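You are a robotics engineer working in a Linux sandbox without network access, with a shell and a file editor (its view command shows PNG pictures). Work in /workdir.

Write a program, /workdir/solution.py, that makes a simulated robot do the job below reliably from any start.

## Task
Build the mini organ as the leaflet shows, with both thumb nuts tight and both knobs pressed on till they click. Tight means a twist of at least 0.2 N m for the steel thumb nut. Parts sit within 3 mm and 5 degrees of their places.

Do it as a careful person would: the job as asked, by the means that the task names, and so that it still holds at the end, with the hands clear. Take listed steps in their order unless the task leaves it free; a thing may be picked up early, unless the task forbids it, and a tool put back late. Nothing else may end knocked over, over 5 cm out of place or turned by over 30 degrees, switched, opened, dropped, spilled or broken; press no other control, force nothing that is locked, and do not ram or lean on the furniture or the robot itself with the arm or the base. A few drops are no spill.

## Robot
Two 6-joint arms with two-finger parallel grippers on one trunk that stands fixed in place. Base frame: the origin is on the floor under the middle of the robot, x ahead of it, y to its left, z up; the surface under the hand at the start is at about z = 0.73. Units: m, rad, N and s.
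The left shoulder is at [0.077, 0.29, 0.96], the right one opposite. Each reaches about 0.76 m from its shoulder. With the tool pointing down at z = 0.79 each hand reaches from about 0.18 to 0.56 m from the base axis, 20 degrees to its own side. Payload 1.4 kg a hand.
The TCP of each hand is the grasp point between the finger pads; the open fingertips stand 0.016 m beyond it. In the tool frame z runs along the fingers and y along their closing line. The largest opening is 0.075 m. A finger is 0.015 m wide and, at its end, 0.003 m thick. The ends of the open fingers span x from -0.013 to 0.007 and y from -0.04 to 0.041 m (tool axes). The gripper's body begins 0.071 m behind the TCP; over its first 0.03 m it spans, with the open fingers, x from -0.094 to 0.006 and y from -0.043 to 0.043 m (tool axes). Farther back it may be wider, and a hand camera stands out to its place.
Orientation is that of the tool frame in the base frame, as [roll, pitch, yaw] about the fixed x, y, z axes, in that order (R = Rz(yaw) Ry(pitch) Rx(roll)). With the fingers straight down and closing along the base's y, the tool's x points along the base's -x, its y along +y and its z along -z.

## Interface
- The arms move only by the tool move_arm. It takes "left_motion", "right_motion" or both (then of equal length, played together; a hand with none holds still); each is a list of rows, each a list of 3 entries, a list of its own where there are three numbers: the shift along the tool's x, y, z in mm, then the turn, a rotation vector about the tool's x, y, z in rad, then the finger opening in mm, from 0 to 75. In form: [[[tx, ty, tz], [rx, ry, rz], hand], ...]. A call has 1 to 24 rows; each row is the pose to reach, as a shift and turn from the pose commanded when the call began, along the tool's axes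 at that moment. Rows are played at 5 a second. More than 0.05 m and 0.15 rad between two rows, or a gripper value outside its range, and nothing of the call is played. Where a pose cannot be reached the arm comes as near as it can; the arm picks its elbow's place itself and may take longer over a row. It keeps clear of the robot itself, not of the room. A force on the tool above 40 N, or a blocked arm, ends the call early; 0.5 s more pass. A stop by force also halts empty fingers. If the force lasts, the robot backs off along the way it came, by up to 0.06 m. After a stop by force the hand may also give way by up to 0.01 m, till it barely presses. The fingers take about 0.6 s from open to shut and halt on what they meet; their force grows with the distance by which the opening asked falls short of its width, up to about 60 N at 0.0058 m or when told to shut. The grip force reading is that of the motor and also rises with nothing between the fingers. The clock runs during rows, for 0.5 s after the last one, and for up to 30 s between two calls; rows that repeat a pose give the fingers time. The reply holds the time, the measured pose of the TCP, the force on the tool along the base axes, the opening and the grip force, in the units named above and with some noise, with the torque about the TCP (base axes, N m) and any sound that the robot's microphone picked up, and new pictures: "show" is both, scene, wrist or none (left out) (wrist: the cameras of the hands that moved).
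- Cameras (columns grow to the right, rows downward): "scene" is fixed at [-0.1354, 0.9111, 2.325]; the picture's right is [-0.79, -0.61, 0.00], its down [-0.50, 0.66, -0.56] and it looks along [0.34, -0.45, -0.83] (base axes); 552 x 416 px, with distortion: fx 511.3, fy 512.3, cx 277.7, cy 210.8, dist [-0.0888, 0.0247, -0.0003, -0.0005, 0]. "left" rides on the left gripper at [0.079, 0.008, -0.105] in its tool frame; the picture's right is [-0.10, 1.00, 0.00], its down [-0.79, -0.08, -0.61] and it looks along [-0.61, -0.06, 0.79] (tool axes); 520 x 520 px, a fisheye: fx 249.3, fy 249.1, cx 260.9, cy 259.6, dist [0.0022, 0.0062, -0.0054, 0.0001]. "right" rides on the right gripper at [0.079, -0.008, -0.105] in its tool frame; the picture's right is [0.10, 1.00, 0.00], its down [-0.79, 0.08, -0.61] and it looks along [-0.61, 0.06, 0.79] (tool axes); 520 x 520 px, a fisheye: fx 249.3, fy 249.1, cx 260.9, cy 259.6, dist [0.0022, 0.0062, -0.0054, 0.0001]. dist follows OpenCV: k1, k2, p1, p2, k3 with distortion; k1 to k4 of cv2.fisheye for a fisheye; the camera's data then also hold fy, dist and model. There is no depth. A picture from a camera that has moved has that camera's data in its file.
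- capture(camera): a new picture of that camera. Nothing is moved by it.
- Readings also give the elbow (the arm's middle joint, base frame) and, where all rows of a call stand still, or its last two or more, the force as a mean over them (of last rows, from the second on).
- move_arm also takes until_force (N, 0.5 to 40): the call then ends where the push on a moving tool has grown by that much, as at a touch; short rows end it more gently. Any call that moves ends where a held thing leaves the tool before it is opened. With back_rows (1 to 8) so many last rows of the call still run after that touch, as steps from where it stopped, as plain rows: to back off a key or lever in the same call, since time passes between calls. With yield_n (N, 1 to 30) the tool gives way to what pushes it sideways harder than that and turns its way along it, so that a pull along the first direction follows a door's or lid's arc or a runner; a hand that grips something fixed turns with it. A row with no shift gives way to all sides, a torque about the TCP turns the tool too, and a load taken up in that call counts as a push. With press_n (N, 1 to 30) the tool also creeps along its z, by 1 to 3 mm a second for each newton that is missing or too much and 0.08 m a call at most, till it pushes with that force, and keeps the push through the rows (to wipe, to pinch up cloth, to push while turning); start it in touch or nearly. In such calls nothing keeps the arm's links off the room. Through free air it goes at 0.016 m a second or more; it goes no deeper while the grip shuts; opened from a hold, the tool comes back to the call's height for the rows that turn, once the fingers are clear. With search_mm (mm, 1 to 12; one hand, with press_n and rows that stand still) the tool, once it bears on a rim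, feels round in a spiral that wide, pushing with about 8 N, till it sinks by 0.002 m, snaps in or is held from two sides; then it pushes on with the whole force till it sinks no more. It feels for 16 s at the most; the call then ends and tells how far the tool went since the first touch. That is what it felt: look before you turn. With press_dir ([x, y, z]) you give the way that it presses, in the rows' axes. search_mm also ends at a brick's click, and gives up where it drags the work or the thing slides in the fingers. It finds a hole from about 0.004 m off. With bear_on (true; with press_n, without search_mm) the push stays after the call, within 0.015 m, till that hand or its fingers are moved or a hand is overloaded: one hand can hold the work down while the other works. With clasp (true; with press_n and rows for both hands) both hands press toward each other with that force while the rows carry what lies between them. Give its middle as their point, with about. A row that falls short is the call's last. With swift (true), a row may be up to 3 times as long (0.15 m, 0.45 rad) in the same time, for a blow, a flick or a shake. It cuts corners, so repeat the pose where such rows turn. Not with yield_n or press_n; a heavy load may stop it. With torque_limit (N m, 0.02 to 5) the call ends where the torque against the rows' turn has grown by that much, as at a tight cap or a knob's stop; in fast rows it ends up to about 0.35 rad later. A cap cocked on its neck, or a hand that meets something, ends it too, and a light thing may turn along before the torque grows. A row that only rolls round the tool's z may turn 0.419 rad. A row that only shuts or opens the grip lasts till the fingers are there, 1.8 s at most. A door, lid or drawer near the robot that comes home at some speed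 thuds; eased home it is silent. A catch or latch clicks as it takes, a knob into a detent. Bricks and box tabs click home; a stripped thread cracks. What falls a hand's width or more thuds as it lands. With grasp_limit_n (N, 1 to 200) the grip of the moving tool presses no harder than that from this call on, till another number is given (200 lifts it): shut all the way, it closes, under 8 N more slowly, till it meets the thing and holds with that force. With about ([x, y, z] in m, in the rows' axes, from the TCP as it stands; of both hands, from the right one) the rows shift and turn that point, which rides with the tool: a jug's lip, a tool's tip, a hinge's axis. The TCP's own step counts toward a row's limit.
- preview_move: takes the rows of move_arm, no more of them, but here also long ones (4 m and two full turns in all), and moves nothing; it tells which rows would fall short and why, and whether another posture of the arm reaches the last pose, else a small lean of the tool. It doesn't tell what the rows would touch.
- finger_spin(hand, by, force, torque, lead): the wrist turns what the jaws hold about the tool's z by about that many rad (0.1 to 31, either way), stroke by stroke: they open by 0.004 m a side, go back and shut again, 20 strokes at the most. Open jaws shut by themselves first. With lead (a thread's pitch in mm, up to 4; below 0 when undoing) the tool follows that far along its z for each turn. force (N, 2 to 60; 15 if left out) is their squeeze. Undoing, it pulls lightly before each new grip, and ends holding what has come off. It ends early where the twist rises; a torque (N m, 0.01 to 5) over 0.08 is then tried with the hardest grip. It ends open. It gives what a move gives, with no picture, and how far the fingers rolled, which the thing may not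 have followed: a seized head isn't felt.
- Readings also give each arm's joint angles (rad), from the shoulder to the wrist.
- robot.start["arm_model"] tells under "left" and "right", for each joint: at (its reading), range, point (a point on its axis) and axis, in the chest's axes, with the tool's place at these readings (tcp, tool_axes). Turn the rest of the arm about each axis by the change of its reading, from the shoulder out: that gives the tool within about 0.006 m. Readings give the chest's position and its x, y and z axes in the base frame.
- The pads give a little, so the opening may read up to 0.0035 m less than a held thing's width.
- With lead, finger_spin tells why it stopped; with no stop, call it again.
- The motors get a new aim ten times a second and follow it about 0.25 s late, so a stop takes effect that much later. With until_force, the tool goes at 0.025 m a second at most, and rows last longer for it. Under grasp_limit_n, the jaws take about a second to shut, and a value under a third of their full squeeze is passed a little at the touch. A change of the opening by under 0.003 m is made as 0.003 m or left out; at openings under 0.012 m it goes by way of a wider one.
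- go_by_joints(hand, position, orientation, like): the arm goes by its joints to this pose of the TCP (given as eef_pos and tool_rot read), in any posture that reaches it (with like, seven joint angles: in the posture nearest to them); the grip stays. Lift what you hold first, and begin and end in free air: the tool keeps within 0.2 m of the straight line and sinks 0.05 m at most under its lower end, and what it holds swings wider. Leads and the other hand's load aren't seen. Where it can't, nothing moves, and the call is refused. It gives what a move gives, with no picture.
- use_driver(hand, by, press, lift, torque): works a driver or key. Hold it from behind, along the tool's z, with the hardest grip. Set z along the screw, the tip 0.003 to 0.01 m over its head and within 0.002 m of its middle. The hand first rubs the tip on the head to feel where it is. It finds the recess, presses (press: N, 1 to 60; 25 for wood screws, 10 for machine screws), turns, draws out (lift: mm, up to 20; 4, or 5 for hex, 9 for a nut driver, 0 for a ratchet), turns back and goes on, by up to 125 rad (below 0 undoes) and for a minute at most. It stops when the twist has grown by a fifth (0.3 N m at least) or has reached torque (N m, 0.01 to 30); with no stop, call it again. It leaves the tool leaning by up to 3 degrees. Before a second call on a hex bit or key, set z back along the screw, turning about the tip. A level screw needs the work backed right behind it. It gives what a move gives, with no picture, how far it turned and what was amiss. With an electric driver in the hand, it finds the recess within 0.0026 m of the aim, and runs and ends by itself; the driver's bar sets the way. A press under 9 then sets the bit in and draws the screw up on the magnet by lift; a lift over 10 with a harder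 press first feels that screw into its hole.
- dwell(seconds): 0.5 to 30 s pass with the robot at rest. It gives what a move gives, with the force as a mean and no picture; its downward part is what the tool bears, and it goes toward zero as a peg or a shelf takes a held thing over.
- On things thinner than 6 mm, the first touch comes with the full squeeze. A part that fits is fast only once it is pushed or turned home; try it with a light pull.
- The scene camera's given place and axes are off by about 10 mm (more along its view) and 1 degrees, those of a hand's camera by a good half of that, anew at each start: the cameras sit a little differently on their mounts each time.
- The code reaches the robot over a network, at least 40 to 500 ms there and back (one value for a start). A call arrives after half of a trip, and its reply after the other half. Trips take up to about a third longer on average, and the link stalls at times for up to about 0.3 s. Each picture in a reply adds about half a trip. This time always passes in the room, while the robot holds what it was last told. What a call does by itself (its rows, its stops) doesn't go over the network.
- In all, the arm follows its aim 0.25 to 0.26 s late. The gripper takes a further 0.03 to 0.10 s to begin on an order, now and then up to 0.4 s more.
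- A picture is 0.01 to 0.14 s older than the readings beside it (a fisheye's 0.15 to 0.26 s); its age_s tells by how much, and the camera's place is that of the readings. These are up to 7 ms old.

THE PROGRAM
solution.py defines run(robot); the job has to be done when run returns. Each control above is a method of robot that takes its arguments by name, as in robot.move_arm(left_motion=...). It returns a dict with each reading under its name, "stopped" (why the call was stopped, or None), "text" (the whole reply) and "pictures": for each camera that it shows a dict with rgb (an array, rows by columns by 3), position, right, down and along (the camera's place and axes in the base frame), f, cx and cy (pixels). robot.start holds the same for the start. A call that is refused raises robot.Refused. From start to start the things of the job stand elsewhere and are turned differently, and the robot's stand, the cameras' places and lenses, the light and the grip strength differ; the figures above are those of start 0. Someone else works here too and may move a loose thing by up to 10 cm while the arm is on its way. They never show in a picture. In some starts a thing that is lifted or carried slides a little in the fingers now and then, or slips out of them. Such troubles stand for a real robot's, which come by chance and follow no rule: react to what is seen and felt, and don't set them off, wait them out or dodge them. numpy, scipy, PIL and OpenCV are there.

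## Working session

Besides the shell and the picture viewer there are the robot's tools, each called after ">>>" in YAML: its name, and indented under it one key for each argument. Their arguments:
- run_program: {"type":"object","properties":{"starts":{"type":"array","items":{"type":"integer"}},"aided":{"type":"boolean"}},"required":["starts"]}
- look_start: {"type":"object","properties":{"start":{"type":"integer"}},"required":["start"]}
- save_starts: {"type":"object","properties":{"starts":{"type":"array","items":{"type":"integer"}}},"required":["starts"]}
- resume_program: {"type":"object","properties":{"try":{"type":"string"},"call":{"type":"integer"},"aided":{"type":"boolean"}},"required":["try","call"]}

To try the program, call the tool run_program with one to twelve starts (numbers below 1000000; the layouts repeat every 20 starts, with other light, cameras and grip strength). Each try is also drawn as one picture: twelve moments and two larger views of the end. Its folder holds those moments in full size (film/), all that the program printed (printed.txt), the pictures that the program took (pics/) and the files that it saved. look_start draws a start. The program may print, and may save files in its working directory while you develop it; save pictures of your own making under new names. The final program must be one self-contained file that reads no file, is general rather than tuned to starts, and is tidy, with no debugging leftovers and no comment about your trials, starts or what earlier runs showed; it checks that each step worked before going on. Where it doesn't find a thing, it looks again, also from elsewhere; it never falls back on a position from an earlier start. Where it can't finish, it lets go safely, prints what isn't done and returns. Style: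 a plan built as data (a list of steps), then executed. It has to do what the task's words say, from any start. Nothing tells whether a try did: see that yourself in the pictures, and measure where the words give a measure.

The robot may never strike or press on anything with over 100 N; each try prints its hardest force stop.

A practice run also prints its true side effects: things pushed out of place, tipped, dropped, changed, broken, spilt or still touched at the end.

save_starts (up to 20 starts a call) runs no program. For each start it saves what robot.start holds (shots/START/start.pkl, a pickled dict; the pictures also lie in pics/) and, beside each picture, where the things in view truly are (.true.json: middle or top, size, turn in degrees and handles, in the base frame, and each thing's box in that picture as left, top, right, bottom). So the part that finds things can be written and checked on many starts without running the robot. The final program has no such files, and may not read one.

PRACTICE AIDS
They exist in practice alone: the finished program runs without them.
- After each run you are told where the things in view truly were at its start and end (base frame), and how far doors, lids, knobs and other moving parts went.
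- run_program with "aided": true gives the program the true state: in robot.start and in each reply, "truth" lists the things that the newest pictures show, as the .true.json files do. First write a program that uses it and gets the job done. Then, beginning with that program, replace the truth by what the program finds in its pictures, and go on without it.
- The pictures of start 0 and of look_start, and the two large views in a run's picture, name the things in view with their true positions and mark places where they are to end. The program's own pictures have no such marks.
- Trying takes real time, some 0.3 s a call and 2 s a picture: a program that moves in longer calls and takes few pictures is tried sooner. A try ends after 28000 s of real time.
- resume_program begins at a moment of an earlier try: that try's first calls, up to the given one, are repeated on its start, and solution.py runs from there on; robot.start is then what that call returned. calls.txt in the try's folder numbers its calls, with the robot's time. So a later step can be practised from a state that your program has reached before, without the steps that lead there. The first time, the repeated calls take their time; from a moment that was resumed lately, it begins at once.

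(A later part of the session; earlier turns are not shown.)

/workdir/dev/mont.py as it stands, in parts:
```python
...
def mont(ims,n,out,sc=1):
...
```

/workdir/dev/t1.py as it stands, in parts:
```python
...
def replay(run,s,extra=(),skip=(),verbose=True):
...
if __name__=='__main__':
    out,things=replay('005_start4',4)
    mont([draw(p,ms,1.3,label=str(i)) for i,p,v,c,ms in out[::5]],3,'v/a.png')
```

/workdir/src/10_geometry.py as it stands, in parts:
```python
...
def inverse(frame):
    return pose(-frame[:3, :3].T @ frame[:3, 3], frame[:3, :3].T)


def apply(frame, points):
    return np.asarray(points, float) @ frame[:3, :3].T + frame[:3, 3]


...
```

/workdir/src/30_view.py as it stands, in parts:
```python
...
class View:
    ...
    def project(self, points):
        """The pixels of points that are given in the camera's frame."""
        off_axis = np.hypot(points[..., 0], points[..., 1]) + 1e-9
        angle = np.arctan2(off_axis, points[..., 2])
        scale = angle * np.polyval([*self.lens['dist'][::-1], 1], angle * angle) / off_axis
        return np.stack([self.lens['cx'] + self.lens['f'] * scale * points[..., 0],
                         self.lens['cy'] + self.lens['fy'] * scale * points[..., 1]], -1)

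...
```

```bash
cd /workdir/dev && python - <<'E'
from t1 import *
out,th=replay('005_start4',4,verbose=False);ims=[]
o2,_=replay('006_start18',18,verbose=False)
for i,p,v,c,ms in [o for o in out if o[0] in(5,16,26,3)]+[o for o in o2 if o[0] in(2,13)]:
    im=np.ascontiguousarray(p['rgb'][...,::-1])
    for x,z,col in((150,897,(0,255,0)),(150,837,(0,0,255))):
        uv=v.project(apply(inverse(c),[(x,y,z) for y in range(-450,451,30)]))
        for q in uv: cv2.circle(im,tuple(np.round(q).astype(int)),1,col,-1)
    ims.append(cv2.resize(im[:420][::-1,::-1],None,fx=1.2,fy=1.2))
mont(ims,3,'v/a.png')
E
```

```text
left [[1.69, -0.34, -0.82, -0.05, -0.56, -0.1], [0.19, -0.52, -0.45, -1.61, 0.34, -0.87], [0.0, -0.39, -0.54, -0.14, 0.1, -0.0], [-0.03, 0.02, -0.09, -0.09, 0.03, -0.03], [-0.14, 0.04, 0.06, -0.01, 0.01, -0.04], [-0.0, -0.0, 0.0, -0.0, -0.0, -0.0], [0.9, 0.57, -0.68, 0.04, -0.51, 0.07], [-1.34, 1.19, 6.23, 0.02, 0.39, 0.33]]
right [[1.84, -1.08, 1.86, 0.01, -0.35, 0.09], [0.03, 0.34, -0.8, -0.01, 0.12, 1.0], [0.0, -0.33, 0.01, -0.29, -0.29, -0.0], [0.02, -0.04, 0.15, -0.01, -0.1, -0.03], [-0.12, -0.02, 0.04, 0.03, -0.05, 0.06], [-0.0, -0.0, -0.0, 0.0, -0.0, -0.0], [-0.05, 0.25, -0.44, 0.19, -0.23, 0.01], [-2.61, -2.43, 9.04, -0.44, 0.27, 0.06]]
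left [[2.8, -0.7, -0.97, 0.03, 0.48, -0.16], [0.35, 0.68, -1.52, 2.15, 0.44, -4.12], [0.0, -0.37, 1.14, -0.02, 0.04, -0.0], [0.0, 0.0, 0.04, -0.05, 0.01, 0.0], [0.01, -0.04, -0.1, 0.03, -0.0, -0.07], [-0.0, 0.0, 0.0, 0.0, 0.0, 0.0], [-1.45, 0.68, 0.21, -0.07, 0.08, -0.05], [1.85, -12.49, -11.88, 0.49, 0.23, -0.59]]
right [[-0.45, 0.38, 0.29, -0.14, -0.12, -0.0], [0.52, -0.22, 0.37, -1.04, -0.55, -1.22], [0.0, -0.42, 0.17, -0.01, 0.01, 0.0], [-0.01, 0.05, -0.06, -0.02, 0.0, 0.01], [0.01, -0.0, -0.01, -0.0, -0.03, -0.01], [-0.02, 0.09, 0.03, -0.03, 0.01, -0.01], [-0.46, 0.26, 0.05, 0.01, 0.0, 0.02], [1.69, 0.12, 1.86, 0.22, 0.38, 0.06]]
```

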